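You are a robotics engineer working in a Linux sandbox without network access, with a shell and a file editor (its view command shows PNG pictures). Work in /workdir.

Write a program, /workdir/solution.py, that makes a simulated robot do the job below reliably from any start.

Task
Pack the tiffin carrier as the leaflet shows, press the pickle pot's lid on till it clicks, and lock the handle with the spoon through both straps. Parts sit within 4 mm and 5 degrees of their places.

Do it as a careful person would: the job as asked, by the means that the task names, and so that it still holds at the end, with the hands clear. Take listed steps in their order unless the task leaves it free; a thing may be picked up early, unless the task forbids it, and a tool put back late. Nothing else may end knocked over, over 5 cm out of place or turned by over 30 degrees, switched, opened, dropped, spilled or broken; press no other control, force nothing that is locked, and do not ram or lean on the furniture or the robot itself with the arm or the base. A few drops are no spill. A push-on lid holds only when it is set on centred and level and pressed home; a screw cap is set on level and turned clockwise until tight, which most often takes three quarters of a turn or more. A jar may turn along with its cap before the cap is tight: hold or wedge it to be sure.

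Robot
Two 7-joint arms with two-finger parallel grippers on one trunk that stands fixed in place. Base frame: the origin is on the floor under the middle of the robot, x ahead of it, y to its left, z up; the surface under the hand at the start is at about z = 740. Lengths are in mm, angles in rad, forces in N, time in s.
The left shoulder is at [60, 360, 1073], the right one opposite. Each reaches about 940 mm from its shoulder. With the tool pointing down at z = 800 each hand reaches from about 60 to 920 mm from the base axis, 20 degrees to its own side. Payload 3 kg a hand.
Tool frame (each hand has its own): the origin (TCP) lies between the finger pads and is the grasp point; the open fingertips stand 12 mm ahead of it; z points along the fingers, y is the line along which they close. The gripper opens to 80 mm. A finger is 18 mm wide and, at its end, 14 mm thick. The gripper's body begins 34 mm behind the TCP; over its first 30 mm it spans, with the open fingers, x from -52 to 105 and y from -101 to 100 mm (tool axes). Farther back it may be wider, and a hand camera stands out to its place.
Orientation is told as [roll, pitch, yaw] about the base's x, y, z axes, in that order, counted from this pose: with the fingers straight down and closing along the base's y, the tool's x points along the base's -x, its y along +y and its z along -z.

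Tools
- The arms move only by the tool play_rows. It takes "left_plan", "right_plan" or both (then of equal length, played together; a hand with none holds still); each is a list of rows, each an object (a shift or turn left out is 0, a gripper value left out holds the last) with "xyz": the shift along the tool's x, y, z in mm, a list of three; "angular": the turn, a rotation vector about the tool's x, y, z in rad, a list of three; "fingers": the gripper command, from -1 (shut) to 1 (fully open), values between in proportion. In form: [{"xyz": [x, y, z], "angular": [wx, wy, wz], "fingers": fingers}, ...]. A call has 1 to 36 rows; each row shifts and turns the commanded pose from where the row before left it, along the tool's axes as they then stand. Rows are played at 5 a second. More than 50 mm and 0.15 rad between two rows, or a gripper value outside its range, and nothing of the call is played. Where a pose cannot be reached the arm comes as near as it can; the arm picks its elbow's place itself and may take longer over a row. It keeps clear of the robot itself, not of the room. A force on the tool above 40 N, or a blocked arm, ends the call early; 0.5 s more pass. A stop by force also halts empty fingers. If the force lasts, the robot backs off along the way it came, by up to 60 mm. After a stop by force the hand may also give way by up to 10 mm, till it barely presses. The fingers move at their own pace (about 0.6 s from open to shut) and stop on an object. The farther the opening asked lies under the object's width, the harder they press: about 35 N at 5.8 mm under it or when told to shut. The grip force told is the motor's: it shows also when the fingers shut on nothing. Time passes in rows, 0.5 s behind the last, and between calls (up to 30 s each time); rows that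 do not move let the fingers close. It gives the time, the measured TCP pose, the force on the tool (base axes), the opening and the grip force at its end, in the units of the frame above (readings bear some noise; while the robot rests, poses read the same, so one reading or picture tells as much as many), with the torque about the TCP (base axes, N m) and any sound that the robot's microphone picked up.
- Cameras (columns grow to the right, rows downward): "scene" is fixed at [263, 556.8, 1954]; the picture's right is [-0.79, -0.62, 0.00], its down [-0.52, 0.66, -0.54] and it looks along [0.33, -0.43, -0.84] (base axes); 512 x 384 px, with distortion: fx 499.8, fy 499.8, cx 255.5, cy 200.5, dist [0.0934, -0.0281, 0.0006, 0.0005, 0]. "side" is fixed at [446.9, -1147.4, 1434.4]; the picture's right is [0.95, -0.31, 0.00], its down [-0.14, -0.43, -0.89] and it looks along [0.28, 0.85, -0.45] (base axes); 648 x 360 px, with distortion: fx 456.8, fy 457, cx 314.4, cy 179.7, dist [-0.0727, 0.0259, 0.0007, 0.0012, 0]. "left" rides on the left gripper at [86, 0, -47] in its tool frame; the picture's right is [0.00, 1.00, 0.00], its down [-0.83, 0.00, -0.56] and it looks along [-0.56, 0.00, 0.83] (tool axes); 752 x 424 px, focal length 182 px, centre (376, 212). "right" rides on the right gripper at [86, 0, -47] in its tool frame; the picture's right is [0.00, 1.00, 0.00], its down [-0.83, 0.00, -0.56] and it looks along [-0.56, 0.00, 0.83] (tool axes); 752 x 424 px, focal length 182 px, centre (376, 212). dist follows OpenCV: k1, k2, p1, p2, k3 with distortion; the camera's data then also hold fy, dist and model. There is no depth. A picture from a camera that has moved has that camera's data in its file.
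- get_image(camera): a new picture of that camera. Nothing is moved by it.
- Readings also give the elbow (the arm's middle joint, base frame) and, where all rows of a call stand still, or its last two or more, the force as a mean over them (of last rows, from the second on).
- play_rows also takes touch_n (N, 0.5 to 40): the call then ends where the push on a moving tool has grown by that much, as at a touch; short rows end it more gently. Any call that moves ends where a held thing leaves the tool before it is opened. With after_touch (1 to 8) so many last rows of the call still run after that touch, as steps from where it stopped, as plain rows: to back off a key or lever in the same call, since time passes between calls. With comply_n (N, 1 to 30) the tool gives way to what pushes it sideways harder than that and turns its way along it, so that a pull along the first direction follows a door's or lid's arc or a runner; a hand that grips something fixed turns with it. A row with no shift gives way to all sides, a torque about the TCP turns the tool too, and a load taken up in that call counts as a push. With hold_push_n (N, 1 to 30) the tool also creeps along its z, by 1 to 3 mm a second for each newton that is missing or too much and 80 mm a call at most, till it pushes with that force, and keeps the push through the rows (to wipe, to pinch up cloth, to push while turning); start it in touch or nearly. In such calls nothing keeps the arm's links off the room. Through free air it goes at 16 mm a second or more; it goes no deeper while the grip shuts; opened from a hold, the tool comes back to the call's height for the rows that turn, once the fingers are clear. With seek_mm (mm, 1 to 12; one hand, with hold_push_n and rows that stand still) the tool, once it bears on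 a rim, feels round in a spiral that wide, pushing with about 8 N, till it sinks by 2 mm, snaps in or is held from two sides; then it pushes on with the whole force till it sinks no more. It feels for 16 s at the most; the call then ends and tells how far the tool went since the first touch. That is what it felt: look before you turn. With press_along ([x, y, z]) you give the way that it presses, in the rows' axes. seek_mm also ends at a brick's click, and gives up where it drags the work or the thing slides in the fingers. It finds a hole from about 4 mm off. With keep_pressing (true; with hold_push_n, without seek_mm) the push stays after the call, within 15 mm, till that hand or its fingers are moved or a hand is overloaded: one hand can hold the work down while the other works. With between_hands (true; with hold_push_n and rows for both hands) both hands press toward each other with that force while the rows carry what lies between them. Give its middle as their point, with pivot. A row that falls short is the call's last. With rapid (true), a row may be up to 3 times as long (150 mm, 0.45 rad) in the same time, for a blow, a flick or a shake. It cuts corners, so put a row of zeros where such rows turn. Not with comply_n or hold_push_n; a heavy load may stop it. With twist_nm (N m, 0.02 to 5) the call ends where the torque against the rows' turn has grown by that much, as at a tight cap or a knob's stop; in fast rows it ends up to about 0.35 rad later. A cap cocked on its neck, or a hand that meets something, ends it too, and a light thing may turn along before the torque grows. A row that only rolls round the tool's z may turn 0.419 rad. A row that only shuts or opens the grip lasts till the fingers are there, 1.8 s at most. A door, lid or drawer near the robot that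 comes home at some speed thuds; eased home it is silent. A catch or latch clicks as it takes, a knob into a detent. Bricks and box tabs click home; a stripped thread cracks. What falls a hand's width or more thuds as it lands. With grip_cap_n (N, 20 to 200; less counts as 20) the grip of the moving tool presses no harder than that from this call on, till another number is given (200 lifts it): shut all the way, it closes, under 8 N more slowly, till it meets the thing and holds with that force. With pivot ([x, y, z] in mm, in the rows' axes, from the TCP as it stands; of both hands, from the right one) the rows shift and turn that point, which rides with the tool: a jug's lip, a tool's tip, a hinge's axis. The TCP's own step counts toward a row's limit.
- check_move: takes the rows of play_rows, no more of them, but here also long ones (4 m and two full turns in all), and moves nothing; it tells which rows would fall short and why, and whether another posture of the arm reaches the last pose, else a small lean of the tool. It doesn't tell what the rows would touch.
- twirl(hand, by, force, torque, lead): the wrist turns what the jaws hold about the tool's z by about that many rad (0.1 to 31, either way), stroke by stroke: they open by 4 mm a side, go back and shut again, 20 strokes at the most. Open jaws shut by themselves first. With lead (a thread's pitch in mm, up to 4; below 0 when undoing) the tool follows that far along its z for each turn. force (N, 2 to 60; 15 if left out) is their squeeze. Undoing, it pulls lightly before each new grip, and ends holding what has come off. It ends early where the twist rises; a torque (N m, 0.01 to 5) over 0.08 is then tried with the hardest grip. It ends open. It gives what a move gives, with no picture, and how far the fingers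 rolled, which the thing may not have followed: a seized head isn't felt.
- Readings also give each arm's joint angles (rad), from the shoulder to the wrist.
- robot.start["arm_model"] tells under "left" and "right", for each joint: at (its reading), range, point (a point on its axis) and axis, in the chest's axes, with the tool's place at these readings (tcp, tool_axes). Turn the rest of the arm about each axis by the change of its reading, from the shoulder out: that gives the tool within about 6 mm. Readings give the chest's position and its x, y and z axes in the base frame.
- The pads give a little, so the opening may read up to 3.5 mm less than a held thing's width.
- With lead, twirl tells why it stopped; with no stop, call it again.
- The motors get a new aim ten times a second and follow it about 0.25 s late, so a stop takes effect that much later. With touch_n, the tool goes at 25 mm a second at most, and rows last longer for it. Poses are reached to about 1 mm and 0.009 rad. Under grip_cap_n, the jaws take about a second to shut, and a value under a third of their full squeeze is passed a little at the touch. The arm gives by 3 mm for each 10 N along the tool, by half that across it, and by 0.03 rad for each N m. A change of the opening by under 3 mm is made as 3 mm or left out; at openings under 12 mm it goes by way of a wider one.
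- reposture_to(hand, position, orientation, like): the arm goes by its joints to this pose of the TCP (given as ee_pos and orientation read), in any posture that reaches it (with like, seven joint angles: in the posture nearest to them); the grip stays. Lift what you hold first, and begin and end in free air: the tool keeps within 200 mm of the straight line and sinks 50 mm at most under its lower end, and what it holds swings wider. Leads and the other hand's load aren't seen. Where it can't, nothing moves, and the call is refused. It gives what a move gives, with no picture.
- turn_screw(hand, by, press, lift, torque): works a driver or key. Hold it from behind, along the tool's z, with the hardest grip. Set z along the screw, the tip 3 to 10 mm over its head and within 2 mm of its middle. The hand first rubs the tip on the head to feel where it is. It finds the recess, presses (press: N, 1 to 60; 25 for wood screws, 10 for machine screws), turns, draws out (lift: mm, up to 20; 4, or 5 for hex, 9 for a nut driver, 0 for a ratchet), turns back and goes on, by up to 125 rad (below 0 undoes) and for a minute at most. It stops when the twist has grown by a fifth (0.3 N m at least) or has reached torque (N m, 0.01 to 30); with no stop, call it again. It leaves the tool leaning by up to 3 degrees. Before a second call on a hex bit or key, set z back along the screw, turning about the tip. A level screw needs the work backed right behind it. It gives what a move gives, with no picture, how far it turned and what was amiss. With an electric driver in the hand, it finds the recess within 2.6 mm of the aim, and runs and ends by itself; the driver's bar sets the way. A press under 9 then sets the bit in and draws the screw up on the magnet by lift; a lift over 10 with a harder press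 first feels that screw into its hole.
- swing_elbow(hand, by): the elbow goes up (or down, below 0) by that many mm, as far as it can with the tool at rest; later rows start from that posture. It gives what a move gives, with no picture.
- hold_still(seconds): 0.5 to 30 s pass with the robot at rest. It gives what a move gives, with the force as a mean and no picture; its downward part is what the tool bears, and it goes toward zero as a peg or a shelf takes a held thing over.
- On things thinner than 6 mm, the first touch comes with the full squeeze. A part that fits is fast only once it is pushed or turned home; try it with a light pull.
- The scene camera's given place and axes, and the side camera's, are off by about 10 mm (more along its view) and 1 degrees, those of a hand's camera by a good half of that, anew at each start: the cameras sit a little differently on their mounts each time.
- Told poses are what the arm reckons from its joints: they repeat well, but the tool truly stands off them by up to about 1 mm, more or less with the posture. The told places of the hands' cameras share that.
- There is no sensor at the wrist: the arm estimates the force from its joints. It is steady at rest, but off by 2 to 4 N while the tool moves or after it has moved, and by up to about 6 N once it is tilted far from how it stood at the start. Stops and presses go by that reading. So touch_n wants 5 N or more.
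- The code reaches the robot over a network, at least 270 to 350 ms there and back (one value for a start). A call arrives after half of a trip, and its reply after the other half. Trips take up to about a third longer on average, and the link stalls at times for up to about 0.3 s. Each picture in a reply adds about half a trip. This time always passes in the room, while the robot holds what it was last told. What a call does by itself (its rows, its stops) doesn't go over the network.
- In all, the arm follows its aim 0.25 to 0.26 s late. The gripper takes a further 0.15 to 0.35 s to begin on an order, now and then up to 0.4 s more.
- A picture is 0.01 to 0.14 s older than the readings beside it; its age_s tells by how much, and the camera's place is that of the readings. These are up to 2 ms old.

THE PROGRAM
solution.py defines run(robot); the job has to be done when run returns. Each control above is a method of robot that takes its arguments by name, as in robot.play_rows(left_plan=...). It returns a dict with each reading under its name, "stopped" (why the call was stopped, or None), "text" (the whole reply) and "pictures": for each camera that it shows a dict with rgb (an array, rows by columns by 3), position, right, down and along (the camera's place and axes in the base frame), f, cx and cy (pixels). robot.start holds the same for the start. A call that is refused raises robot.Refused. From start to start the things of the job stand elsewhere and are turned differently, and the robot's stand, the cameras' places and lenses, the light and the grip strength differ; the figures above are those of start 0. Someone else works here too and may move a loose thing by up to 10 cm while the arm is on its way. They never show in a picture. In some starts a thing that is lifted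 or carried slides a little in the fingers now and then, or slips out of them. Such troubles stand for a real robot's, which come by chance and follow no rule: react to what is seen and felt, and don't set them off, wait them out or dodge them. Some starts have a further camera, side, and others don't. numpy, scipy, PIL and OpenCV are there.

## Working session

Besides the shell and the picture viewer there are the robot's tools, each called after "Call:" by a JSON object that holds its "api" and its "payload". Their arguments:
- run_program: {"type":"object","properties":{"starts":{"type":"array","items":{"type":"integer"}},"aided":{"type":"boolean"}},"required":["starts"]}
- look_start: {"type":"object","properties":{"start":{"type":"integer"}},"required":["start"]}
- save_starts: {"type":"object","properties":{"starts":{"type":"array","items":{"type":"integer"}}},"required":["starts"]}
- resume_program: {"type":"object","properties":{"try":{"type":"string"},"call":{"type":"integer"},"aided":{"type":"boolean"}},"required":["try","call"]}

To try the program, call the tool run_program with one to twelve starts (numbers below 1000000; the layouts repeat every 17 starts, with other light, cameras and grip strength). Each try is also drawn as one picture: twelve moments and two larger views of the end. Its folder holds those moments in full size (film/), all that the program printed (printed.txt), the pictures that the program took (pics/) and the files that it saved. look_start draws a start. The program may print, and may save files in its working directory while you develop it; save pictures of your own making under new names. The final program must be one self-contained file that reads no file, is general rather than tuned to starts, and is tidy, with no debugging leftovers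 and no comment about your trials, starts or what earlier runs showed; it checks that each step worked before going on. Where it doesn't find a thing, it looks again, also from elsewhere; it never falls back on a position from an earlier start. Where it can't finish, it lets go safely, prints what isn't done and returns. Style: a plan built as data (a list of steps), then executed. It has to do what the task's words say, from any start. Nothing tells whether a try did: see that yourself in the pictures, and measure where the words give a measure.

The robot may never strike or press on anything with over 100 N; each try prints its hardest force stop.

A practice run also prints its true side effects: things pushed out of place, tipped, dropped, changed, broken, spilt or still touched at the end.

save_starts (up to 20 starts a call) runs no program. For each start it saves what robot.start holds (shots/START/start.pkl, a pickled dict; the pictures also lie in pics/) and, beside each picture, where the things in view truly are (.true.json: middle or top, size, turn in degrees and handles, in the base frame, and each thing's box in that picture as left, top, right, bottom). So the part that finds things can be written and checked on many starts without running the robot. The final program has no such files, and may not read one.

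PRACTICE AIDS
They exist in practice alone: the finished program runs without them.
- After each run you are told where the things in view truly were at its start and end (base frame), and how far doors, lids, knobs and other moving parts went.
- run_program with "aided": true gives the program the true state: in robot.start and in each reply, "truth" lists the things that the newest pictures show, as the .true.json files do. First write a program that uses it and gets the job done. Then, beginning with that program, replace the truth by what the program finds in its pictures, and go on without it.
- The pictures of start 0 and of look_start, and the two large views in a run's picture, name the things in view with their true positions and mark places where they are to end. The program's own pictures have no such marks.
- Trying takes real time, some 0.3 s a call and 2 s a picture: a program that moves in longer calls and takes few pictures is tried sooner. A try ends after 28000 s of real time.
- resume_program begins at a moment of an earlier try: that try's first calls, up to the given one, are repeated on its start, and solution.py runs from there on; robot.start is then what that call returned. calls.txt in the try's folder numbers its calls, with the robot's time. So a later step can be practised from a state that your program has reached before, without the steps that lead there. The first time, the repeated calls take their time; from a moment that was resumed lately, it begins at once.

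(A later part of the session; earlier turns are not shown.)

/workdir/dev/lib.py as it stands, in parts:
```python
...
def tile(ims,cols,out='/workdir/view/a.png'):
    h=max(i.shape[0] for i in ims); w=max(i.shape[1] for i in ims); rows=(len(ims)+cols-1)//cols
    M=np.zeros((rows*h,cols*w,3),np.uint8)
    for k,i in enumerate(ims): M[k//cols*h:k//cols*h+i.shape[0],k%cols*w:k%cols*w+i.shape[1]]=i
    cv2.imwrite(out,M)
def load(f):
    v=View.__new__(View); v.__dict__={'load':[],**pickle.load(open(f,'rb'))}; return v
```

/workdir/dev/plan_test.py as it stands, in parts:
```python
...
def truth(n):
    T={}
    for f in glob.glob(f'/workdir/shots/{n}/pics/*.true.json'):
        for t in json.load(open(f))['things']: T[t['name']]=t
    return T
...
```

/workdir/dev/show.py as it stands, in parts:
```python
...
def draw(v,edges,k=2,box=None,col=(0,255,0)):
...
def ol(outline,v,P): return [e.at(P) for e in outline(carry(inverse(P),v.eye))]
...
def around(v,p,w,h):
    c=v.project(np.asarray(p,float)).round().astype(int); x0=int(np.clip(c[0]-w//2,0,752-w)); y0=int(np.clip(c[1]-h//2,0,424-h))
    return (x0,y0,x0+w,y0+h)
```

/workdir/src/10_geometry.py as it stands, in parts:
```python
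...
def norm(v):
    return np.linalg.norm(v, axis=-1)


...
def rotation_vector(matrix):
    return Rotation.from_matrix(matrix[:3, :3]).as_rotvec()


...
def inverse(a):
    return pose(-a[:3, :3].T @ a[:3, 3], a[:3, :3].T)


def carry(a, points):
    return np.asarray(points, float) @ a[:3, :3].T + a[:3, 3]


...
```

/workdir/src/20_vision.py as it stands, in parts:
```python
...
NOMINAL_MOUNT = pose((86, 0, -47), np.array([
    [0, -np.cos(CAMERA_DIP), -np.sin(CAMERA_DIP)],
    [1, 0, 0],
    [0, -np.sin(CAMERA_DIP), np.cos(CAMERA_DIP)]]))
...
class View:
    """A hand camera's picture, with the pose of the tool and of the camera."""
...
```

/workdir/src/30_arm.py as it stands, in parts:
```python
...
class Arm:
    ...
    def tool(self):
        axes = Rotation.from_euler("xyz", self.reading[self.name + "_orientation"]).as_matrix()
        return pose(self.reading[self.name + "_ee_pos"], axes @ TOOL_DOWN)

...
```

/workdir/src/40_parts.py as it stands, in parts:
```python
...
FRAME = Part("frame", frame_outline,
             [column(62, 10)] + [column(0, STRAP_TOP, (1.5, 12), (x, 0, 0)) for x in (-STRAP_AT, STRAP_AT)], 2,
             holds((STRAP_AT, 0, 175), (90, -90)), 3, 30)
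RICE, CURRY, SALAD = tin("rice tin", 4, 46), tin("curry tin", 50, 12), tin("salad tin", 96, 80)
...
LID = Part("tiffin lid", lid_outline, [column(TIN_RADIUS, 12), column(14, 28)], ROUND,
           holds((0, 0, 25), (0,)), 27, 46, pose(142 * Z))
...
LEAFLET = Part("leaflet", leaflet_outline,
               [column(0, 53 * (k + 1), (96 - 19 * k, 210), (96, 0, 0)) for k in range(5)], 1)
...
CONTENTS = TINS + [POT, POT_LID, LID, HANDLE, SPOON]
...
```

```bash
cd /workdir && cut -c1-175 runs/015_start0/log.txt | head -150
```

```text
[0 0s] ===== 0 find the parts
[26 48s]  detect leaflet [1022.5   37.1  739.6] y13.6 t0.0 0.57/213 
[26 48s]  detect frame [831.2  -0.9 739.1] y3.6 t0.0 0.56/589 TRUE [831, -1, 837] z740 y-177 t0
[26 48s]  detect rice tin [651.1 154.5 740.1] y0.0 t0.0 0.98/885 TRUE [651, 153, 766] z740 y-88 t0
[26 48s]  detect curry tin [ 834.3 -207.8  738.7] y0.0 t0.0 0.53/469 TRUE [831, -208, 766] z740 y103 t0
[26 48s]  detect salad tin [846.5 208.  740.1] y0.0 t0.0 0.97/832 TRUE [846, 207, 766] z740 y78 t0
[26 48s]  detect pickle pot [745.4 354.1 740.7] y0.0 t0.0 0.98/533 TRUE [746, 353, 754] z740 y118 t0
[26 48s]  detect pot lid [656.  380.2 740. ] y0.0 t0.0 0.90/309 TRUE [656, 379, 746] z740 y-33 t0
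[26 48s]  detect tiffin lid [ 661.4 -287.1  741.8] y0.0 t0.0 0.90/500 TRUE [661, -288, 754] z740 y-31 t0
[26 48s]  detect handle [ 830.3 -375.6  742.6] y73.5 t0.0 0.83/914 TRUE [830, -376, 765] z740 y74 t0
[26 48s]  detect spoon [653.7 -27.3 762. ] y-75.2 t0.0 0.67/524 TRUE [653, -28, 759] z756 y-75 t0
[27 67s] ===== 1 stand the frame where both hands reach it
[27 67s] TAKE frame left lean 12.0 cost 9.8 to [734.1  40.9 740. ] y-110.0 t0.0
[31 82s]    take frame d [ 1.  -0.9 -0.8] [ 0.   0.  -0.4] 0.84/235 [830.1  -0.  739.2] y-176.9 t0.0 TRUE [831, -1, 837] z740 y-177 t0
[32 85s]    MOVED tiffin frame [831.0, -1.0, 837.0] [787.0, 40.0, 837.0] yaw -177.0 -179.0 tilt 0
[33 85s]    take frame d [ 0.   0.  -0.9] [ 0.  0. -0.] 0.52/281 [830.1  -0.  739.1] y-176.9 t0.0 TRUE [787, 40, 837] z740 y-179 t0
[33 85s]      confirms 0.19/45
[33 85s] TROUBLE the frame is not where it was
[42 102s]  detect frame [788.5  39.9 741.3] y0.8 t0.0 0.74/585 TRUE [787, 40, 837] z740 y-179 t0
[42 102s] TAKE frame left lean -0.0 cost 3.1 to [734.1  40.9 740. ] y-110.0 t0.0
[46 119s]    take frame d [ 1.4 -1.7 -0.3] [ 0.   0.  -0.5] 0.94/259 [787.1  41.5 739.7] y-179.6 t0.0 TRUE [787, 40, 837] z740 y-179 t0
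[48 121s]    take frame d [-0.   0.4 -0.6] [ 0.  0. -0.] 0.92/518 [787.1  41.2 739.4] y-179.6 t0.0 TRUE [787, 40, 837] z740 y-179 t0
[50 125s]    take frame d [-0.  -0.1 -0.5] [0.  0.  0.2] 0.91/769 [787.2  41.2 739.5] y-179.5 t0.0 TRUE [787, 40, 837] z740 y-179 t0
[54 129s]    held [ 0.6 -0.4 -0.8] [-0.3 -0.2  0.2] 0.82/225 disp1.4 o3.0 at [786.8  40.5 754.5] y-179.6 t0.0 TRUE [787, 40, 851] z753 y-180 t0
[56 134s]    held [-0.1  0.1 -0.5] [ 0.4  0.2 -0.4] 0.90/235 disp1.9 o3.0 at [735.1  40.6 754.8] y-110.3 t0.2 TRUE [735, 40, 852] z754 y-110 t0
[58 139s]    STOP stopped in row 10 (left hand): the force on the tool changed by as much as was asked; the  [1.0, -2.5, 0.4] [1.7, -0.8, 1.3]
[63 143s]    let_go frame d [-0.4 -0.9 -0.3] [-0.   0.   0.4] 0.89/513 [733.4  41.6 739.7] y-109.6 t0.0 TRUE [734, 41, 837] z740 y-109 t0
[64 145s] ===== 2 set the rice tin in the frame
[64 145s] TAKE rice tin right lean -0.0 cost 0.1 to [733.4  41.6 744. ] y70.4 t0.0
[68 155s]    take tin d [-1.4 -2.   2.6] [0. 0. 0.] 0.91/163 [652.4 152.5 742.6] y70.0 t0.0 TRUE [651, 153, 766] z740 y-88 t0
[70 158s]    take tin d [ 0.3 -0.   2.3] [0. 0. 0.] 0.87/295 [652.6 152.7 742.3] y70.0 t0.0 TRUE [651, 153, 766] z740 y-88 t0
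[71 161s]    STOP stopped in row 9 (right hand): the force on the tool passed its limit at 40 N (the reading [-1.5, 0.4, 0.4] [1.5, 1.0, 0.4]
[72 161s]    take tin d [0.2 0.  2.1] [0. 0. 0.] 0.81/396 [652.6 152.9 742.1] y70.0 t0.0 TRUE [651, 153, 766] z740 y-88 t0
[76 166s]    held [3.9 0.7 1. ] [-0.1 -0.8 -0. ] 0.40/52 disp4.3 o3.9 at [653.1 152.  754. ] y70.0 t0.2 TRUE [651, 152, 780] z753 y-89 t1
[78 171s]    held [-4.2  0.2  1. ] [ 0.5  0.6 -0. ] 0.55/72 disp4.6 o3.9 at [793.1  16.  947.4] y70.3 t0.4 TRUE [791, 13, 972] z945 y-89 t1
[78 171s]    gauge outline d [0.6 1.5 1.2] [0.  0.  0.5] 0.69/189 [734.6  40.5 741.2] y-109.1 t0.0 TRUE [734, 41, 837] z740 y-109 t0
[81 174s]    held [-0.  -0.1 -0. ] [0. 0. 0.] 0.54/71 disp0.1 o3.9 at [735.  41. 941.] y71.2 t0.0 TRUE [734, 41, 965] z939 y-88 t0
[81 174s]    gauge outline d [ 0.2 -0.   2. ] [ 0.   0.  -0.1] 0.70/303 [734.6  40.4 742. ] y-109.2 t0.0 TRUE [734, 41, 837] z740 y-109 t0
[83 176s]    held [ 0.  -0.1 -0. ] [0. 0. 0.] 0.55/72 disp0.1 o3.9 at [734.8  40.6 940. ] y70.6 t0.3 TRUE [734, 41, 964] z937 y-88 t0
[83 176s]    gauge outline d [0.1 0.  2.3] [ 0.   0.  -0.1] 0.69/421 [734.5  40.3 742.3] y-109.3 t0.0 TRUE [734, 41, 837] z740 y-109 t0
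[85 178s]    held [ 0.  -0.1 -0. ] [0.1 0.  0. ] 0.56/74 disp0.2 o3.9 at [734.9  39.7 927.3] y70.7 t0.2 TRUE [734, 40, 951] z925 y-88 t0
[85 178s]    gauge outline d [0.1 0.  2.2] [0.  0.  0.1] 0.71/416 [734.6  40.2 742.2] y-109.2 t0.0 TRUE [734, 41, 837] z740 y-109 t0
[87 181s]    held [ 0.  -0.1 -0. ] [0.1 0.  0. ] 0.58/76 disp0.2 o3.9 at [734.2  40.5 910.2] y71.1 t0.2 TRUE [733, 41, 934] z908 y-88 t0
[87 181s]    gauge outline d [-0.  -0.1  1.7] [0.  0.  0.1] 0.67/369 [734.5  40.3 741.7] y-109.1 t0.0 TRUE [734, 41, 837] z740 y-109 t0
[89 183s]    held [ 0. -0. -0.] [0. 0. 0.] 0.59/77 disp0.1 o3.9 at [734.   40.4 893.7] y70.6 t0.2 TRUE [733, 41, 917] z891 y-88 t0
[89 183s]    gauge outline d [-0.2 -0.2  1.3] [0.  0.  0.1] 0.66/351 [734.4  40.5 741.3] y-109.0 t0.0 TRUE [734, 41, 837] z740 y-109 t0
[91 186s]    held [-0.  -0.2  0. ] [ 0.1 -0.   0. ] 0.50/66 disp0.2 o3.9 at [734.7  40.3 874.6] y71.1 t0.3 TRUE [734, 41, 899] z872 y-88 t0
[91 186s]    gauge outline d [-0.   0.   1.2] [0. 0. 0.] 0.66/343 [734.5  40.5 741.2] y-109.0 t0.0 TRUE [734, 41, 837] z740 y-109 t0
[93 189s]    held [ 0.1 -0.1 -0. ] [ 0.1 -0.   0. ] 0.44/57 disp0.2 o3.9 at [734.8  40.9 834.5] y71.2 t0.1 TRUE [734, 41, 858] z832 y-88 t0
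[93 189s]    gauge outline d [-0.1  0.1  1.1] [ 0.   0.  -0.1] 0.65/314 [734.6  40.6 741.1] y-109.1 t0.0 TRUE [734, 41, 837] z740 y-109 t0
[95 192s]    held [ 0.1 -0.1 -0. ] [ 0.1 -0.   0. ] 0.47/61 disp0.2 o3.9 at [733.5  40.3 794. ] y70.7 t0.3 TRUE [733, 41, 818] z791 y-88 t0
[95 192s]    gauge outline d [-0.  -0.1  1.1] [0. 0. 0.] 0.65/277 [734.5  40.6 741.1] y-109.0 t0.0 TRUE [734, 41, 837] z740 y-109 t0
[97 196s]    held [-0.  -0.1  0. ] [ 0.1 -0.   0. ] 0.44/58 disp0.2 o3.9 at [735.5  40.9 753.8] y71.2 t0.2 TRUE [734, 41, 778] z751 y-88 t0
[97 196s]    gauge outline d [ 0.1 -0.   1. ] [0. 0. 0.] 0.65/253 [734.5  40.6 741. ] y-109.0 t0.0 TRUE [734, 41, 837] z740 y-109 t0
[98 199s]    STOP stopped in row 11 (right hand): the force on the tool changed by as much as was asked; the [-0.5, 1.1, -0.2] [1.0, -1.2, -1.4]
[103 204s]    let_go tin d [ 0.9 -0.5  2.1] [-0.1 -0.3 -0. ] 0.60/185 [735.2  41.2 746.1] y71.0 t0.3 TRUE [734, 41, 770] z744 y-88 t0
[104 205s] ===== 3 set the curry tin on the rice tin
[104 205s] TAKE curry tin right lean -0.0 cost 0.1 to [734.5  40.6 790. ] y71.0 t0.0
[107 209s]    take tin d [-2.   1.   1.7] [0. 0. 0.] 0.91/163 [ 832.3 -208.7  741.7] y50.0 t0.0 TRUE [831, -208, 766] z740 y103 t0
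[109 211s]    take tin d [0.  0.1 1.8] [0. 0. 0.] 0.90/308 [ 832.2 -208.6  741.8] y50.0 t0.0 TRUE [831, -208, 766] z740 y103 t0
[111 214s]    take tin d [0.2 0.1 2.2] [0. 0. 0.] 0.80/389 [ 832.2 -208.4  742.2] y50.0 t0.0 TRUE [831, -208, 766] z740 y103 t0
[115 219s]    held [-0.3  0.7  1.2] [ 0.3 -0.1  0. ] 0.73/95 disp1.7 o4.1 at [ 832.1 -208.8  753.7] y49.6 t0.4 TRUE [830, -209, 779] z752 y103 t1
[117 224s]    held [ 0.  0. -0.] [0.1 0.  0. ] 0.61/79 disp0.2 o4.1 at [794.1  15.7 946.6] y70.9 t0.4 TRUE [793, 16, 970] z944 y124 t0
[117 224s]    gauge outline d [-0.   0.2  1.4] [ 0.   0.  -0.3] 0.65/232 [734.7  40.5 741.4] y-109.3 t0.0 TRUE [734, 41, 837] z740 y-109 t0
[120 228s]    held [ 0.1 -0.1 -0. ] [0. 0. 0.] 0.60/78 disp0.2 o4.1 at [734.4  39.8 941.1] y70.9 t0.2 TRUE [733, 40, 965] z938 y124 t0
[120 228s]    gauge outline d [-0.   0.   1.4] [0. 0. 0.] 0.63/360 [734.7  40.6 741.4] y-109.3 t0.0 TRUE [734, 41, 837] z740 y-109 t0
[122 229s]    held [ 0.  -0.1 -0.1] [ 0. -0.  0.] 0.58/75 disp0.1 o4.1 at [734.9  41.8 940.5] y70.9 t0.3 TRUE [734, 42, 964] z938 y124 t0
[122 229s]    gauge outline d [ 0.1 -0.   1.7] [0. 0. 0.] 0.63/505 [734.7  40.5 741.7] y-109.3 t0.0 TRUE [734, 41, 837] z740 y-109 t0
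[124 232s]    held [ 0.1 -0.1 -0.1] [ 0. -0.  0.] 0.58/76 disp0.1 o4.1 at [734.8  40.  926.4] y70.9 t0.1 TRUE [733, 40, 950] z924 y124 t0
[124 232s]    gauge outline d [0.  0.  1.6] [0. 0. 0.] 0.62/483 [734.7  40.5 741.6] y-109.2 t0.0 TRUE [734, 41, 837] z740 y-109 t0
[126 234s]    held [ 0.1 -0.1 -0.1] [ 0. -0.  0.] 0.58/76 disp0.2 o4.1 at [734.3  40.2 910.2] y70.9 t0.1 TRUE [733, 40, 934] z908 y124 t0
[126 234s]    gauge outline d [-0.   0.   1.5] [ 0.  0. -0.] 0.61/453 [734.7  40.5 741.5] y-109.3 t0.0 TRUE [734, 41, 837] z740 y-109 t0
[128 237s]    held [ 0.1 -0.1 -0.1] [ 0.1 -0.   0. ] 0.64/83 disp0.2 o4.1 at [734.4  40.2 893.1] y70.4 t0.3 TRUE [733, 40, 917] z890 y123 t0
[128 237s]    gauge outline d [-0.2 -0.1  1.4] [ 0.   0.  -0.1] 0.63/446 [734.7  40.7 741.4] y-109.3 t0.0 TRUE [734, 41, 837] z740 y-109 t0
[130 239s]    held [ 0.  -0.1 -0.1] [0.1 0.  0. ] 0.51/66 disp0.3 o4.1 at [734.9  40.8 873.8] y70.4 t0.1 TRUE [734, 41, 898] z872 y123 t0
[130 239s]    gauge outline d [0.1 0.  1.5] [ 0.  0. -0.] 0.61/432 [734.7  40.6 741.5] y-109.3 t0.0 TRUE [734, 41, 837] z740 y-109 t0
[132 242s]    held [ 0.1 -0.1 -0.1] [0.1 0.  0. ] 0.40/52 disp0.3 o4.1 at [734.8  40.6 835.4] y70.9 t0.2 TRUE [733, 41, 859] z833 y124 t0
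[132 242s]    gauge outline d [0.1 0.  1.7] [ 0.   0.  -0.1] 0.64/421 [734.7  40.5 741.7] y-109.4 t0.0 TRUE [734, 41, 837] z740 y-109 t0
[134 246s]    held [-0.1 -0.1 -0.1] [0.1 0.  0. ] 0.42/55 disp0.3 o4.1 at [734.8  40.4 799.2] y70.9 t0.2 TRUE [733, 41, 823] z797 y124 t0
[134 246s]    gauge outline d [ 0.  -0.1  1.5] [0.  0.  0.1] 0.64/345 [734.7  40.5 741.5] y-109.3 t0.0 TRUE [734, 41, 837] z740 y-109 t0
[135 250s]    STOP stopped in row 12 (right hand): the force on the tool changed by as much as was asked; the [-1.9, 0.0, -0.2] [0.9, -0.8, -2.1]
[140 254s]    let_go tin d [ 0.1 -0.5  2.3] [-0.  -0.1 -0. ] 0.62/191 [735.2  40.5 792.3] y70.7 t0.1 TRUE [734, 41, 816] z790 y123 t0
[141 256s] ===== 4 set the salad tin on the curry tin
[141 256s] TAKE salad tin left lean -0.0 cost 0.3 to [734.7  40.5 836. ] y70.7 t0.0
[145 266s]    take tin d [-0.1  0.2  0.4] [0. 0. 0.] 0.97/174 [846.3 207.8 740.4] y110.0 t0.0 TRUE [846, 207, 766] z740 y78 t0
[147 268s]    take tin d [-0.   0.   0.3] [0. 0. 0.] 0.96/324 [846.3 207.8 740.3] y110.0 t0.0 TRUE [846, 207, 766] z740 y78 t0
[149 271s]    take tin d [0.  0.  0.4] [0. 0. 0.] 0.91/446 [846.2 207.7 740.4] y110.0 t0.0 TRUE [846, 207, 766] z740 y78 t0
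[153 276s]    held [ 0.5  0.8 -0.1] [ 0.4 -0.1 -0. ] 0.72/92 disp1.1 o3.7 at [845.3 207.3 752.9] y109.8 t0.3 TRUE [845, 207, 779] z752 y78 t1
[155 281s]    held [ 0.1  0.1 -0. ] [ 0.1 -0.  -0. ] 0.82/104 disp0.2 o3.7 at [801.6  18.3 949. ] y70.9 t0.3 TRUE [802, 17, 975] z948 y39 t0
[155 281s]    gauge outline d [-0.8 -1.4  0.3] [ 0.   0.  -0.1] 0.87/265 [733.6  41.7 740.3] y-109.4 t0.0 TRUE [734, 41, 837] z740 y-109 t0
[158 284s]    held [-0.1  0.  -0. ] [ 0.   0.1 -0. ] 0.85/108 disp0.1 o3.7 at [733.2  41.6 940.7] y70.4 t0.4 TRUE [733, 41, 966] z940 y39 t0
[158 284s]    gauge outline d [ 0.2 -0.2 -0.2] [ 0.  0. -0.] 0.85/430 [733.4  41.6 739.8] y-109.4 t0.0 TRUE [734, 41, 837] z740 y-109 t0
[160 286s]    held [-0.1  0.  -0. ] [ 0.   0.1 -0. ] 0.85/108 disp0.1 o3.7 at [733.4  42.1 941.5] y70.4 t0.1 TRUE [733, 41, 967] z941 y39 t0
[160 286s]    gauge outline d [-0.  -0.1 -0.2] [ 0.   0.  -0.1] 0.84/592 [733.3  41.7 739.8] y-109.5 t0.0 TRUE [734, 41, 837] z740 y-109 t0
[162 288s]    held [-0.1  0.  -0. ] [ 0.  0. -0.] 0.85/108 disp0.1 o3.7 at [733.7  41.3 926.3] y70.4 t0.1 TRUE [734, 40, 952] z926 y39 t0
[162 288s]    gauge outline d [-0.1  0.  -0.1] [ 0.  0. -0.] 0.83/572 [733.3  41.7 739.9] y-109.5 t0.0 TRUE [734, 41, 837] z740 y-109 t0
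[164 290s]    held [-0.1  0.  -0. ] [ 0.  0. -0.] 0.84/107 disp0.1 o3.7 at [733.3  41.3 910.8] y70.4 t0.1 TRUE [733, 40, 937] z910 y39 t0
[164 290s]    gauge outline d [ 0.   0.  -0.2] [0. 0. 0.] 0.82/534 [733.4  41.7 739.8] y-109.5 t0.0 TRUE [734, 41, 837] z740 y-109 t0
[166 293s]    held [-0.1 -0.  -0. ] [ 0.   0.1 -0. ] 0.86/109 disp0.1 o3.7 at [732.7  42.1 892.5] y70.4 t0.1 TRUE [733, 41, 918] z892 y39 t0
[166 293s]    gauge outline d [ 0.   0.1 -0.3] [0. 0. 0.] 0.81/502 [733.4  41.7 739.7] y-109.5 t0.0 TRUE [734, 41, 837] z740 y-109 t0
[168 295s]    held [-0.2 -0.  -0. ] [ 0.   0.1 -0. ] 0.86/110 disp0.2 o3.7 at [734.4  42.5 874.6] y71.0 t0.5 TRUE [734, 41, 901] z874 y39 t0
[168 295s]    gauge outline d [ 0.   0.  -0.4] [0. 0. 0.] 0.80/484 [733.4  41.7 739.6] y-109.5 t0.0 TRUE [734, 41, 837] z740 y-109 t0
[170 298s]    held [-0.1 -0.  -0. ] [ 0.1  0.2 -0. ] 0.72/92 disp0.2 o3.7 at [733.4  41.6 844.8] y70.5 t0.3 TRUE [734, 40, 871] z844 y39 t0
[170 298s]    gauge outline d [-0.  -0.1 -0.5] [ 0.   0.  -0.1] 0.82/443 [733.3  41.7 739.5] y-109.6 t0.0 TRUE [734, 41, 837] z740 y-109 t0
[171 302s]    STOP stopped in row 13 (left hand): the force on the tool changed by as much as was asked; the  [0.8, 0.5, 1.2] [1.0, -1.2, 0.9]
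[176 307s]    let_go tin d [-0.6 -0.7  0. ] [-0.  0.  0.] 0.73/227 [733.8  40.9 836. ] y70.4 t0.0 TRUE [734, 40, 862] z836 y39 t0
[177 308s] ===== 5 set the pickle pot in the salad tin
[177 308s] TAKE pickle pot left lean -0.0 cost 2.6 to [733.3  41.7 846. ] y-69.6 t0.0
[180 314s]    take pot d [ 0.  -0.5 -0.4] [0. 0. 0.] 1.00/108 [745.4 353.6 739.6] y0.0 t0.0 TRUE [746, 353, 754] z740 y118 t0
[182 316s]    take pot d [-0.1  0.   0.1] [0. 0. 0.] 1.00/216 [745.3 353.6 740.1] y0.0 t0.0 TRUE [746, 353, 754] z740 y118 t0
[184 319s]    take pot d [-0.1 -0.   0.2] [0. 0. 0.] 0.98/317 [745.2 353.6 740.2] y0.0 t0.0 TRUE [746, 353, 754] z740 y118 t0
[188 325s]    held [ 0.5  0.1 -0.7] [ 0.2  0.5 -0. ] 0.91/78 disp1.2 o39.6 at [745.8 353.7 754.1] y-0.2 t0.4 TRUE [745, 353, 768] z754 y124 t1
[190 330s]    held [ 0.3  0.  -0.2] [ 0.1 -0.1 -0. ] 0.89/75 disp0.4 o39.6 at [797.4  67.9 946. ] y-69.1 t0.1 TRUE [797, 68, 961] z947 y55 t0
[190 330s]    gauge tin d [ 0.5  0.8 -0.3] [0. 0. 0.] 0.85/146 [733.9  41.  835.7] y-109.6 t0.0 TRUE [734, 40, 862] z836 y39 t0
[193 333s]    held [ 0.1 -0.  -0. ] [-0.  -0.1 -0. ] 0.92/78 disp0.1 o39.6 at [733.6  40.6 941.2] y-69.6 t0.1 TRUE [733, 42, 956] z942 y54 t0
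[193 333s]    gauge tin d [ 0.1  0.  -0.3] [0. 0. 0.] 0.88/273 [733.9  40.9 835.7] y-109.6 t0.0 TRUE [734, 40, 862] z836 y39 t0
[195 335s]    held [ 0.1 -0.  -0. ] [-0.  -0.1  0. ] 0.91/76 disp0.1 o39.6 at [733.3  40.6 940.1] y-69.6 t0.0 TRUE [733, 41, 955] z941 y54 t0
[195 335s]    gauge tin d [ 0.1 -0.1 -0.4] [0. 0. 0.] 0.88/399 [733.8  40.9 835.6] y-109.6 t0.0 TRUE [734, 40, 862] z836 y39 t0
[197 337s]    held [ 0.3 -0.  -0.2] [-0.  -0.2  0. ] 0.89/75 disp0.4 o39.6 at [734.5  40.9 927.2] y-69.6 t0.0 TRUE [734, 42, 942] z928 y54 t0
[197 337s]    gauge tin d [ 0.  -0.1 -0.4] [0. 0. 0.] 0.88/397 [733.7  40.9 835.6] y-109.6 t0.0 TRUE [734, 40, 862] z836 y39 t0
[199 339s]    held [ 0.3 -0.  -0.2] [ 0.  -0.2 -0. ] 0.89/72 disp0.4 o39.6 at [733.9  41.4 910.2] y-69.6 t0.0 TRUE [733, 42, 925] z911 y54 t0
[199 339s]    gauge tin d [-0.   0.  -0.3] [0. 0. 0.] 0.89/401 [733.7  40.9 835.7] y-109.6 t0.0 TRUE [734, 40, 862] z836 y39 t0
[201 342s]    held [ 0.4 -0.  -0.2] [-0.  -0.3 -0. ] 0.83/68 disp0.5 o39.6 at [733.5  40.8 892.7] y-69.6 t0.1 TRUE [733, 42, 908] z894 y54 t0
[201 342s]    gauge tin d [ 0.  -0.1 -0.3] [0. 0. 0.] 0.88/377 [733.7  40.9 835.7] y-109.6 t0.0 TRUE [734, 40, 862] z836 y39 t0
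[203 344s]    held [ 0.8  0.  -0.4] [ 0.  -0.3 -0. ] 0.88/71 disp1.0 o39.6 at [733.4  41.4 874.8] y-69.6 t0.0 TRUE [733, 42, 890] z876 y54 t0
[203 344s]    gauge tin d [ 0.1  0.  -0. ] [0. 0. 0.] 0.89/366 [733.7  40.8 836. ] y-109.6 t0.0 TRUE [734, 40, 862] z836 y39 t0
[205 346s]    held [ 0.1  0.  -0.1] [ 0.  -0.1 -0. ] 0.87/72 disp0.1 o39.6 at [734.2  40.2 855. ] y-69.5 t0.4 TRUE [733, 41, 870] z856 y54 t1
[205 346s]    gauge tin d [-0.   0.3  0. ] [0. 0. 0.] 0.89/391 [733.9  40.7 836. ] y-109.6 t0.0 TRUE [734, 40, 862] z836 y39 t0
[206 351s]    STOP stopped in row 15 (left hand): the force on the tool changed by as much as was asked; the  [-0.9, 0.4, 0.9] [1.3, -1.8, -0.3]
[211 355s]    let_go pot d [-2.8 -0.4  0.4] [0.8 0.4 0. ] 0.86/175 [732.5  43.2 846.4] y-70.0 t0.9 TRUE [733, 42, 860] z846 y54 t0
[212 357s] ===== 6 lay the pot's lid on the pot
[212 357s] TAKE pot lid left lean -0.0 cost 2.6 to [733.3  41.7 867.5] y-69.6 t0.0
[215 361s]    take pot_lid d [ 0.2 -0.7 -0.7] [0. 0. 0.] 0.94/65 [656.2 379.5 739.3] y0.0 t0.0 TRUE [656, 379, 746] z740 y-33 t0
[217 363s]    take pot_lid d [-0.1  0.  -0.6] [0. 0. 0.] 0.96/132 [656.2 379.5 739.4] y0.0 t0.0 TRUE [656, 379, 746] z740 y-33 t0
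[219 367s]    take pot_lid d [-0.2 -0.  -0.3] [0. 0. 0.] 0.97/196 [656.  379.5 739.7] y0.0 t0.0 TRUE [656, 379, 746] z740 y-33 t0
[223 372s]    held [-0.2 -0.  -0.1] [ 0.  -0.5  0. ] 1.00/51 disp0.4 o46.6 at [656.1 379.3 753.7] y0.2 t0.3 TRUE [656, 379, 759] z754 y-33 t0
[225 378s]    held [ 0.3 -0.  -0.2] [-0.1 -0.  -0. ] 1.00/51 disp0.3 o46.6 at [795.   68.5 947.1] y-69.5 t0.3 TRUE [795, 67, 953] z947 y-102 t0
[225 378s]    gauge pot d [-0.5 -1.1 -0.7] [0. 0. 0.] 0.92/96 [732.4  42.5 845.3] y-109.6 t0.0 TRUE [733, 42, 860] z846 y54 t0
[228 381s]    held [ 0.2 -0.1 -0.1] [ 0.1 -0.2 -0. ] 1.00/51 disp0.3 o46.6 at [732.6  42.4 940.7] y-69.8 t0.4 TRUE [733, 41, 947] z941 y-103 t1
[228 381s]    gauge pot d [-0.   0.  -0.7] [0. 0. 0.] 0.93/192 [732.5  42.5 845.3] y-109.6 t0.0 TRUE [733, 42, 860] z846 y54 t0
[230 383s]    held [ 0.2 -0.  -0.1] [ 0.1 -0.2 -0. ] 1.00/51 disp0.3 o46.6 at [733.1  42.5 940.6] y-69.3 t0.1 TRUE [733, 42, 947] z941 y-102 t0
[230 383s]    gauge pot d [-0.1  0.1 -0.5] [0. 0. 0.] 0.94/289 [732.6  42.6 845.5] y-109.6 t0.0 TRUE [733, 42, 860] z846 y54 t0
[232 385s]    held [ 0.1 -0.  -0.1] [ 0.1 -0.1  0. ] 1.00/51 disp0.1 o46.6 at [731.9  42.7 926.8] y-69.9 t0.1 TRUE [732, 42, 933] z927 y-103 t0
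[232 385s]    gauge pot d [-0.2  0.  -0.3] [0. 0. 0.] 0.94/291 [732.6  42.7 845.7] y-109.6 t0.0 TRUE [733, 42, 860] z846 y54 t0
[234 387s]    held [ 0.1 -0.  -0.1] [ 0.1 -0.1  0. ] 1.00/51 disp0.1 o46.6 at [732.5  42.1 910.9] y-69.4 t0.1 TRUE [733, 41, 917] z911 y-102 t0
[234 387s]    gauge pot d [ 0.1 -0.1 -0.3] [0. 0. 0.] 0.93/264 [732.5  42.7 845.7] y-109.6 t0.0 TRUE [733, 42, 860] z846 y54 t0
[236 390s]    held [ 0.2 -0.  -0.2] [-0.1 -0.2 -0. ] 1.00/51 disp0.3 o46.6 at [732.5  43.  892.1] y-69.4 t0.0 TRUE [733, 42, 898] z893 y-102 t0
[236 390s]    gauge pot d [ 0.1 -0.  -0.4] [0. 0. 0.] 0.90/198 [732.5  42.6 845.6] y-109.6 t0.0 TRUE [733, 42, 860] z846 y54 t0
[238 392s]    held [ 0.2  0.  -0.1] [-0.  -0.1  0. ] 0.98/50 disp0.3 o46.6 at [732.5  42.8 876.8] y-69.9 t0.1 TRUE [733, 42, 883] z877 y-103 t0
[238 392s]    gauge pot d [-0.1 -0.  -0.4] [0. 0. 0.] 0.87/138 [732.5  42.7 845.6] y-109.6 t0.0 TRUE [733, 42, 860] z846 y54 t0
```

```bash
cd /workdir && awk '/===== 7/,0' runs/015_start0/log.txt | cut -c1-165 | grep -v "held \[ *-\?0\.[0-3]\? .*disp0" | head -40; head -3 runs/015_start0/calls.txt; python3 - <<'E'
import pickle,numpy as np
exec(open('/workdir/dev/lib.py').read())
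m=pickle.load(open('/workdir/runs/015_start0/meta.pk','rb'))
for k,M in m['mounts'].items(): d=inverse(NOMINAL_MOUNT)@M; print(k,d[:3,3],100*rotation_vector(d))
E
grep -h '^left\|^right' runs/010_start0/log.txt runs/009_start0/log.txt
```

```text
[245 402s] ===== 7 press the pot's lid on till it clicks
[249 406s]    press pot_lid d [-0.8 -0.1 -1.3] [0. 0. 0.] 0.91/62 [733.   42.4 866.2] y-69.6 t0.0 TRUE [733, 42, 873] z867 y-103 t0
[253 410s]    press pot_lid d [-0.7 -0.  -1.3] [0. 0. 0.] 0.93/123 [733.   42.3 866.2] y-69.6 t0.0 TRUE [733, 42, 873] z867 y-103 t0
[255 415s]    STOP stopped in row 9 (left hand): the force on the tool changed by as much as was asked; the c [0.0, -0.7, 0.5] [2.4, -0.7, -1.0]
[257 419s]    HEARD snap
[260 422s] ===== 8 lay the tiffin lid on the salad tin
[260 422s] TAKE tiffin lid right lean 12.0 cost 3.0 to [733.3  41.7 882. ] y50.4 t0.0
[264 430s]    take lid d [-0.7 -0.5  2.3] [0. 0. 0.] 1.00/111 [ 660.8 -287.8  742.3] y10.0 t0.0 TRUE [661, -288, 754] z740 y-31 t0
[266 432s]    take lid d [ 0.2 -0.1  2. ] [0. 0. 0.] 1.00/222 [ 661.  -287.8  742. ] y10.0 t0.0 TRUE [661, -288, 754] z740 y-31 t0
[268 436s]    take lid d [ 0.1 -0.   1.8] [0. 0. 0.] 0.91/276 [ 661.2 -287.8  741.8] y10.0 t0.0 TRUE [661, -288, 754] z740 y-31 t0
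[272 441s]    held [ 0.6  0.1 -1.4] [0.1 0.  0. ] 0.93/70 disp1.6 o26.9 at [ 660.2 -287.7  754.7] y9.8 t0.1 TRUE [660, -287, 766] z752 y-31 t0
[274 447s]    held [-0.1 -0.3  0.6] [-0.5 -0.3  0. ] 0.52/39 disp1.3 o26.9 at [787.3  -2.4 946.6] y50.4 t0.3 TRUE [786, -2, 959] z944 y9 t0
[274 447s]    gauge outline d [0.8 2.1 1.9] [0.  0.  0.1] 0.72/157 [735.   40.2 741.9] y-109.5 t0.0 TRUE [734, 41, 837] z740 y-109 t0
[277 450s]    held [-0.4 -0.3  0.2] [-0.2  0.2 -0. ] 0.57/43 disp0.7 o26.9 at [735.   40.4 940.4] y50.8 t0.2 TRUE [734, 41, 952] z937 y10 t1
[277 450s]    gauge outline d [-0.2 -0.3  1.7] [0.  0.  0.2] 0.62/242 [734.8  40.5 741.7] y-109.3 t0.0 TRUE [734, 41, 837] z740 y-109 t0
[279 452s]    gauge outline d [-0.4 -0.3  1.4] [0.  0.  0.2] 0.62/352 [734.6  41.  741.4] y-109.1 t0.0 TRUE [734, 41, 837] z740 y-109 t0
[281 454s]    gauge outline d [-1.1 -0.4  1.1] [0.  0.  0.5] 0.61/348 [734.6  42.2 741.1] y-108.7 t0.0 TRUE [734, 41, 837] z740 y-109 t0
[283 457s]    held [-0.4 -0.3  0.1] [-0.   0.2  0. ] 0.46/35 disp0.7 o26.9 at [734.6  41.8 910.8] y51.3 t0.3 TRUE [734, 42, 922] z907 y10 t1
[283 457s]    gauge outline d [-1.6  0.2  2.2] [0.  0.  0.8] 0.42/215 [735.2  43.5 742.2] y-108.3 t0.0 TRUE [734, 41, 837] z740 y-109 t0
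[285 459s]    held [-0.4 -0.3  0.1] [-0.   0.2  0. ] 0.45/34 disp0.5 o26.9 at [736.3  42.3 892.2] y52.1 t0.4 TRUE [735, 43, 904] z889 y11 t0
[285 459s]    gauge outline d [0.  0.3 0.2] [ 0.   0.  -0.2] 0.09/43 [735.5  43.4 740.2] y-109.4 t0.0 TRUE [734, 41, 838] z740 y-109 t0
[285 459s] TROUBLE the frame is not where it was
[288 467s]    held [ 0.1  0.3 -0.7] [0.5 0.5 0. ] 0.96/73 disp1.4 o26.9 at [ 661.8 -287.3  753.1] y10.3 t0.1 TRUE [661, -287, 765] z750 y-31 t1
[290 472s]    STOP stopped in row 10 (right hand): the force on the tool changed by as much as was asked; the [-0.5, 0.7, 3.2] [1.5, 1.0, -0.4]
[295 476s]    let_go lid d [0.5 0.1 1.7] [ 0.1 -0.2  0. ] 0.93/178 [ 661.7 -287.6  741.7] y10.0 t0.2 TRUE [661, -287, 754] z740 y-31 t0
[304 494s]  detect frame [734.4  41.8 739.9] y71.3 t0.0 0.88/631 TRUE [734, 41, 837] z740 y-109 t0
[304 494s] TAKE tiffin lid right lean 12.0 cost 3.0 to [734.4  41.8 882. ] y51.3 t0.0
[308 503s]    take lid d [-0.3  0.1  2.5] [0. 0. 0.] 1.00/111 [ 661.3 -287.5  742.5] y10.0 t0.0 TRUE [661, -287, 754] z740 y-31 t0
[310 505s]    take lid d [ 0.2 -0.1  2. ] [0. 0. 0.] 1.00/222 [ 661.5 -287.6  742. ] y10.0 t0.0 TRUE [661, -287, 754] z740 y-31 t0
[312 508s]    take lid d [ 0.1 -0.   1.6] [0. 0. 0.] 0.92/277 [ 661.6 -287.6  741.6] y10.0 t0.0 TRUE [661, -287, 754] z740 y-31 t0
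[316 513s]    held [ 0.3  0.  -1.4] [ 0.1 -0.1  0. ] 0.93/70 disp1.6 o26.9 at [ 660.6 -287.7  754.6] y10.3 t0.1 TRUE [660, -287, 766] z751 y-31 t0
[318 519s]    held [-0.3 -0.3  0.5] [-0.4 -0.1  0. ] 0.51/38 disp1.0 o26.9 at [789.7  -1.9 947.2] y51.2 t0.3 TRUE [789, -2, 959] z945 y9 t0
[318 519s]    gauge outline d [-0.6 -1.5  1.8] [ 0.   0.  -0.2] 0.69/150 [735.6  40.7 741.8] y71.1 t0.0 TRUE [734, 41, 837] z740 y-109 t0
[321 522s]    gauge outline d [-0.3 -0.2  2. ] [0. 0. 0.] 0.60/244 [735.7  40.4 742. ] y71.1 t0.0 TRUE [734, 41, 837] z740 y-109 t0
[323 524s]    gauge outline d [-0.   0.1  2. ] [0.  0.  0.1] 0.58/339 [735.6  40.4 742. ] y71.2 t0.0 TRUE [734, 41, 837] z740 y-109 t0
[325 526s]    gauge outline d [0.1 0.1 2. ] [0. 0. 0.] 0.58/320 [735.6  40.5 742. ] y71.2 t0.0 TRUE [734, 41, 837] z740 y-109 t0
[327 529s]    gauge outline d [0.2 0.1 1.7] [ 0.  0. -0.] 0.60/305 [735.5  40.7 741.7] y71.2 t0.0 TRUE [734, 41, 837] z740 y-109 t0
[329 531s]    gauge outline d [-0.   0.1  1.8] [ 0.  0. -0.] 0.66/304 [735.5  40.7 741.8] y71.2 t0.0 TRUE [734, 41, 837] z740 y-109 t0
[330 535s]    STOP stopped in row 13 (right hand): the force on the tool changed by as much as was asked; the [-0.3, 2.6, 0.1] [1.5, 0.8, -0.9]
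[335 540s]    let_go lid d [-0.2  0.4  1.1] [ 0.6 -1.8 -0. ] 0.44/84 [735.1  40.8 883.1] y51.2 t1.9 TRUE [734, 42, 896] z882 y10 t0
1 2.6 s play_rows
2 4.6 s play_rows
3 5.0 s get_image
left [-2.822  0.261 -5.09 ] [-0.321  0.314  0.353]
right [-2.9   -9.644 11.372] [ 0.317 -1.448  0.851]
left 425 [-2.78  0.3  -5.05] [-0.27  0.29  0.39]
right 477 [-2.98 -9.7  11.42] [ 0.23 -1.36  0.83]
left 463 [-2.83  0.23 -5.05] [-0.35  0.33  0.37]
right 469 [-2.15 -9.17 12.34] [ 0.33 -1.52  0.93]
left_ee_pos: [713.4, -17.1, 911.5]
left_orientation: [0.002, -0.424, -0.353]
left_wrist_force: [0.5, 0.4, -0.9]
left_torque: [-0.03, 0.21, 0.09]
left_opening: 3.0
left_grasp_force: 35.5
left_joint angles: [0.923, 0.712, -0.436, 1.676, 0.407, 0.417, -0.052]
left_elbow: [246.9, 171.0, 1263.1]
right_ee_pos: [420.5, -451.3, 1080.5]
right_orientation: [-0.003, -0.003, 0.005]
right_wrist_force: [-0.1, 0.9, 2.4]
right_torque: [0.16, -0.17, 0.04]
right_opening: 80.0
right_grasp_force: 0.1
right_joint angles: [0.122, -0.592, -0.337, 2.588, -0.209, 1.124, -0.075]
right_elbow: [-48.0, -401.0, 1379.3]
left joints allow a turn about the tool's z of: [4.363, -2.443]
left_ee_pos: [421.7, 450.5, 1078.3]
left_orientation: [-0.007, 0.003, -0.003]
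left_wrist_force: [1.7, -1.0, 1.5]
left_torque: [0.12, 0.35, 0.02]
left_opening: 30.0
left_grasp_force: 0.0
left_joint angles: [0.585, -0.745, -0.731, 2.56, -0.496, 1.229, 0.178]
left_elbow: [-51.0, 498.7, 1347.1]
right_ee_pos: [680.9, 59.1, 790.3]
right_orientation: [-0.009, 0.006, 1.238]
right_wrist_force: [0.7, 0.5, -0.8]
right_torque: [-0.24, 0.08, 0.07]
right_opening: 4.0
right_grasp_force: 35.3
right_joint angles: [0.555, 1.0, 0.059, 1.251, -0.079, 0.89, -0.602]
right_elbow: [321.1, -192.9, 1173.9]
right joints allow a turn about the tool's z of: [2.967, -3.316]
left_ee_pos: [421.6, 450.5, 1078.4]
left_orientation: [-0.007, 0.003, -0.003]
left_wrist_force: [1.0, -0.2, -1.0]
left_torque: [0.06, 0.17, 0.19]
left_opening: 30.0
left_grasp_force: 0.2
left_joint angles: [0.583, -0.745, -0.731, 2.56, -0.494, 1.229, 0.178]
left_elbow: [-51.0, 498.7, 1347.1]
right_ee_pos: [680.2, 56.1, 836.5]
right_orientation: [-0.003, 0.003, 1.299]
right_wrist_force: [-0.2, -0.3, -0.5]
right_torque: [0.08, -0.03, 0.13]
right_opening: 3.5
right_grasp_force: 35.2
right_joint angles: [0.529, 0.909, 0.087, 1.292, -0.091, 0.944, -0.663]
right_elbow: [314.9, -202.0, 1202.2]
right joints allow a turn about the tool's z of: [2.967, -3.316]
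left_ee_pos: [681.1, 59.0, 883.0]
left_orientation: [0.009, 0.005, -1.929]
left_wrist_force: [0.5, 1.1, 1.2]
left_torque: [-0.07, 0.15, 0.13]
left_opening: 3.0
left_grasp_force: 35.0
left_joint angles: [0.873, 0.714, -0.503, 1.625, 0.407, 0.901, -1.709]
left_elbow: [259.0, 185.0, 1264.9]
right_ee_pos: [421.7, -450.8, 1079.1]
right_orientation: [0.002, -0.002, 0.005]
right_wrist_force: [0.5, 0.4, 0.6]
right_torque: [0.06, 0.14, 0.01]
right_opening: 26.4
right_grasp_force: 0.1
right_joint angles: [0.037, -0.571, -0.258, 2.588, -0.154, 1.114, -0.12]
right_elbow: [-42.9, -385.0, 1382.0]
left joints allow a turn about the tool's z of: [2.618, -4.014]
```

```bash
cd /workdir && cat >> dev/show.py <<'E'
BYNAME={p.name:p for p in [FRAME,LEAFLET]+CONTENTS}
class Run:
    def __init__(s,name):
        s.dir=glob.glob(f'/workdir/runs/{name}*')[0]; d=pickle.load(open(s.dir+'/meta.pk','rb')); s.meta=d['META']; s.fits=d['FITS']; s.mounts=d['mounts']
    def view(s,call):
        m=s.meta[call]; f=f"{s.dir}/pics/{call:03d}_{m['arm']}"
        pic=json.load(open(f+'.json')); pic['rgb']=cv2.imread(f+'.png')[:,:,::-1]
        v=View(pic,s.mounts[m['arm']],m['opening']); v.call=call; v.meta=m; return v
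    def fit(s,call,who=None): return [f for f in s.fits if f[0]==call and who in(None,f[1])][0]
E
cat > /tmp/a.py <<'E'
exec(open('/workdir/dev/show.py').read())
R=Run('015_start0'); ims=[]
c,who,vs,guess,place,play=R.fit(335,'let_go')
for k in vs:
    v=R.view(k); ims.append(draw(v,ol(LID.outline,v,place),2,around(v,carry(place,(0,0,10)),300,150)))
v=R.view(72); c,who,vs,guess,place,play=R.fit(72,'take'); ims.append(draw(v,ol(RICE.outline,v,place),2,(200,100,500,280)))
v=R.view(76); ims.append(draw(v,ol(RICE.outline,v,v.tool@inverse(v.meta['load'][1])),2,(200,100,500,280)))
tile(ims,2)
exec(open('/workdir/dev/plan_test.py').read().split("if __name__")[0].split('\n',1)[1])
for name,part in (('chicken rice tin',RICE),('curry tin',CURRY),('salad tin',SALAD)):
    P=[]
    for s in range(1,9):
        sp=np.load(f'runs/014_start{s}/spots.npy'); c=truth(s)[name]['centre']; r=norm(sp[:,:2]-c[:2]); P+=list(sp[(r<52)&(r>33),2]-740)
    print(name,len(P),np.percentile(P,[25,50,75,90]))
E
python3 /tmp/a.py; grep -B3 -m1 'fell short' runs/015_start0/log.txt | cut -c1-150
```

```text
[455 774s] TROUBLE the tiffin lid is not to be seen
[464 792s]  detect tiffin lid None TRUE [734, 42, 896] z882 y10 t0
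[489 841s]  detect tiffin lid None TRUE [734, 42, 896] z882 y10 t0
[501 865s] TROUBLE a move ended early (fell short)Traceback (most recent call last):
  File "/tmp/a.py", line 5, in <module>
    v=R.view(k); ims.append(draw(v,ol(LID.outline,v,place),2,around(v,carry(place,(0,0,10)),300,150)))
  File "<string>", line 36, in view
FileNotFoundError: [Errno 2] No such file or directory: '/workdir/runs/015_start0/pics/335_right.json'
```

View /workdir/view/a.png

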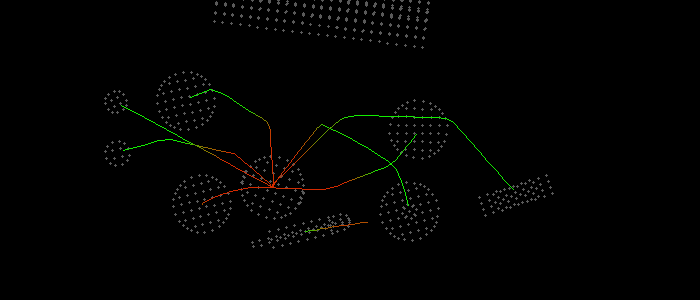

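```bash
cd /workdir && ls runs/015_start0/pics | grep json | tr '\n' ' ' | sed 's/.json//g' | cut -c1-1500; echo; ls runs/015_start0/pics | grep -c json; grep -c get_image runs/015_start0/calls.txt; grep get_image runs/015_start0/calls.txt | cut -d' ' -f1 | tr '\n' ' ' | cut -c1-300
```

```text
000_left 000_right 000_scene 000_side 003_left 006_left 008_left 011_left 013_left 016_left 020_right 022_right 025_right 027_right 030_right 032_right 040_left 042_left 049_right 051_right 054_right 059_left 062_left 064_left 069_left 071_left 077_left 079_left 085_right 088_right 090_right 095_right 097_right 100_right 103_right 105_right 107_right 109_right 112_right 114_right 116_right 119_right 123_right 125_right 130_right 132_right 134_right 139_right 141_right 144_right 147_right 149_right 151_right 153_right 155_right 158_right 160_right 164_right 166_right 172_left 174_left 177_left 181_left 183_left 186_left 189_left 191_left 193_left 195_left 197_left 199_left 204_left 206_left 210_left 212_left 215_left 219_left 221_left 224_left 226_left 229_left 231_left 233_left 235_left 237_left 241_left 244_left 248_left 250_left 252_left 256_left 259_left 262_left 264_left 266_left 268_left 270_left 272_left 277_left 279_left 284_left 288_left 293_left 300_right 302_right 304_right 308_right 311_right 314_right 316_right 318_right 320_right 322_right 325_right 331_right 333_right 338_left 340_left 342_left 347_right 349_right 351_right 355_right 357_right 360_right 362_right 365_right 367_right 369_right 373_right 375_right 380_left 382_left 385_left 387_left 389_left 391_left 393_left 395_left 397_left 400_right 403_right 405_right 407_right 409_right 411_right 414_left 416_left 418_left 421_left 423_left 425_left 428_right 430_right 432_right 434_right 436_right 439_right

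205
201
3 5 7 9 11 13 16 18 20 22 24 26 31 33 38 40 42 46 48 50 54 56 61 63 68 70 72 76 78 81 83 85 87 89 91 93 95 97 101 103 107 109 111 115 117 120 122 124 126 128 130 132 134 138 140 145 147 149 153 155 158 160 162 164 166 168 170 174 176 180 182 184 188 190 193 195 197 199 201 203 205 209 211 215 217 21
```

```bash
cd /workdir && python3 - <<'E'
s=open('dev/show.py').read()
s=s.replace("s.mounts=d['mounts']\n","s.mounts=d['mounts']\n        fs=sorted((f[:-5] for f in glob.glob(s.dir+'/pics/*.json') if '000_' not in f and 'true' not in f),key=lambda f:int(f.split('/')[-1].split('_')[0])); s.files=dict(zip(sorted(s.meta)[::-1],fs[::-1]))\n")
s=s.replace('''f=f"{s.dir}/pics/{call:03d}_{m['arm']}"''','f=s.files[call]')
open('dev/show.py','w').write(s)
E
python3 /tmp/a.py; sed -n '/^\[49[0-9]\|^\[50[01]/p' runs/015_start0/log.txt | cut -c1-150
```

```text
chicken rice tin 453 [30.546 31.563 32.81  34.985]
curry tin 180 [31.508 33.276 35.604 39.821]
salad tin 68 [21.186 23.229 25.808 32.021]
[501 865s] TROUBLE a move ended early (fell short)
```

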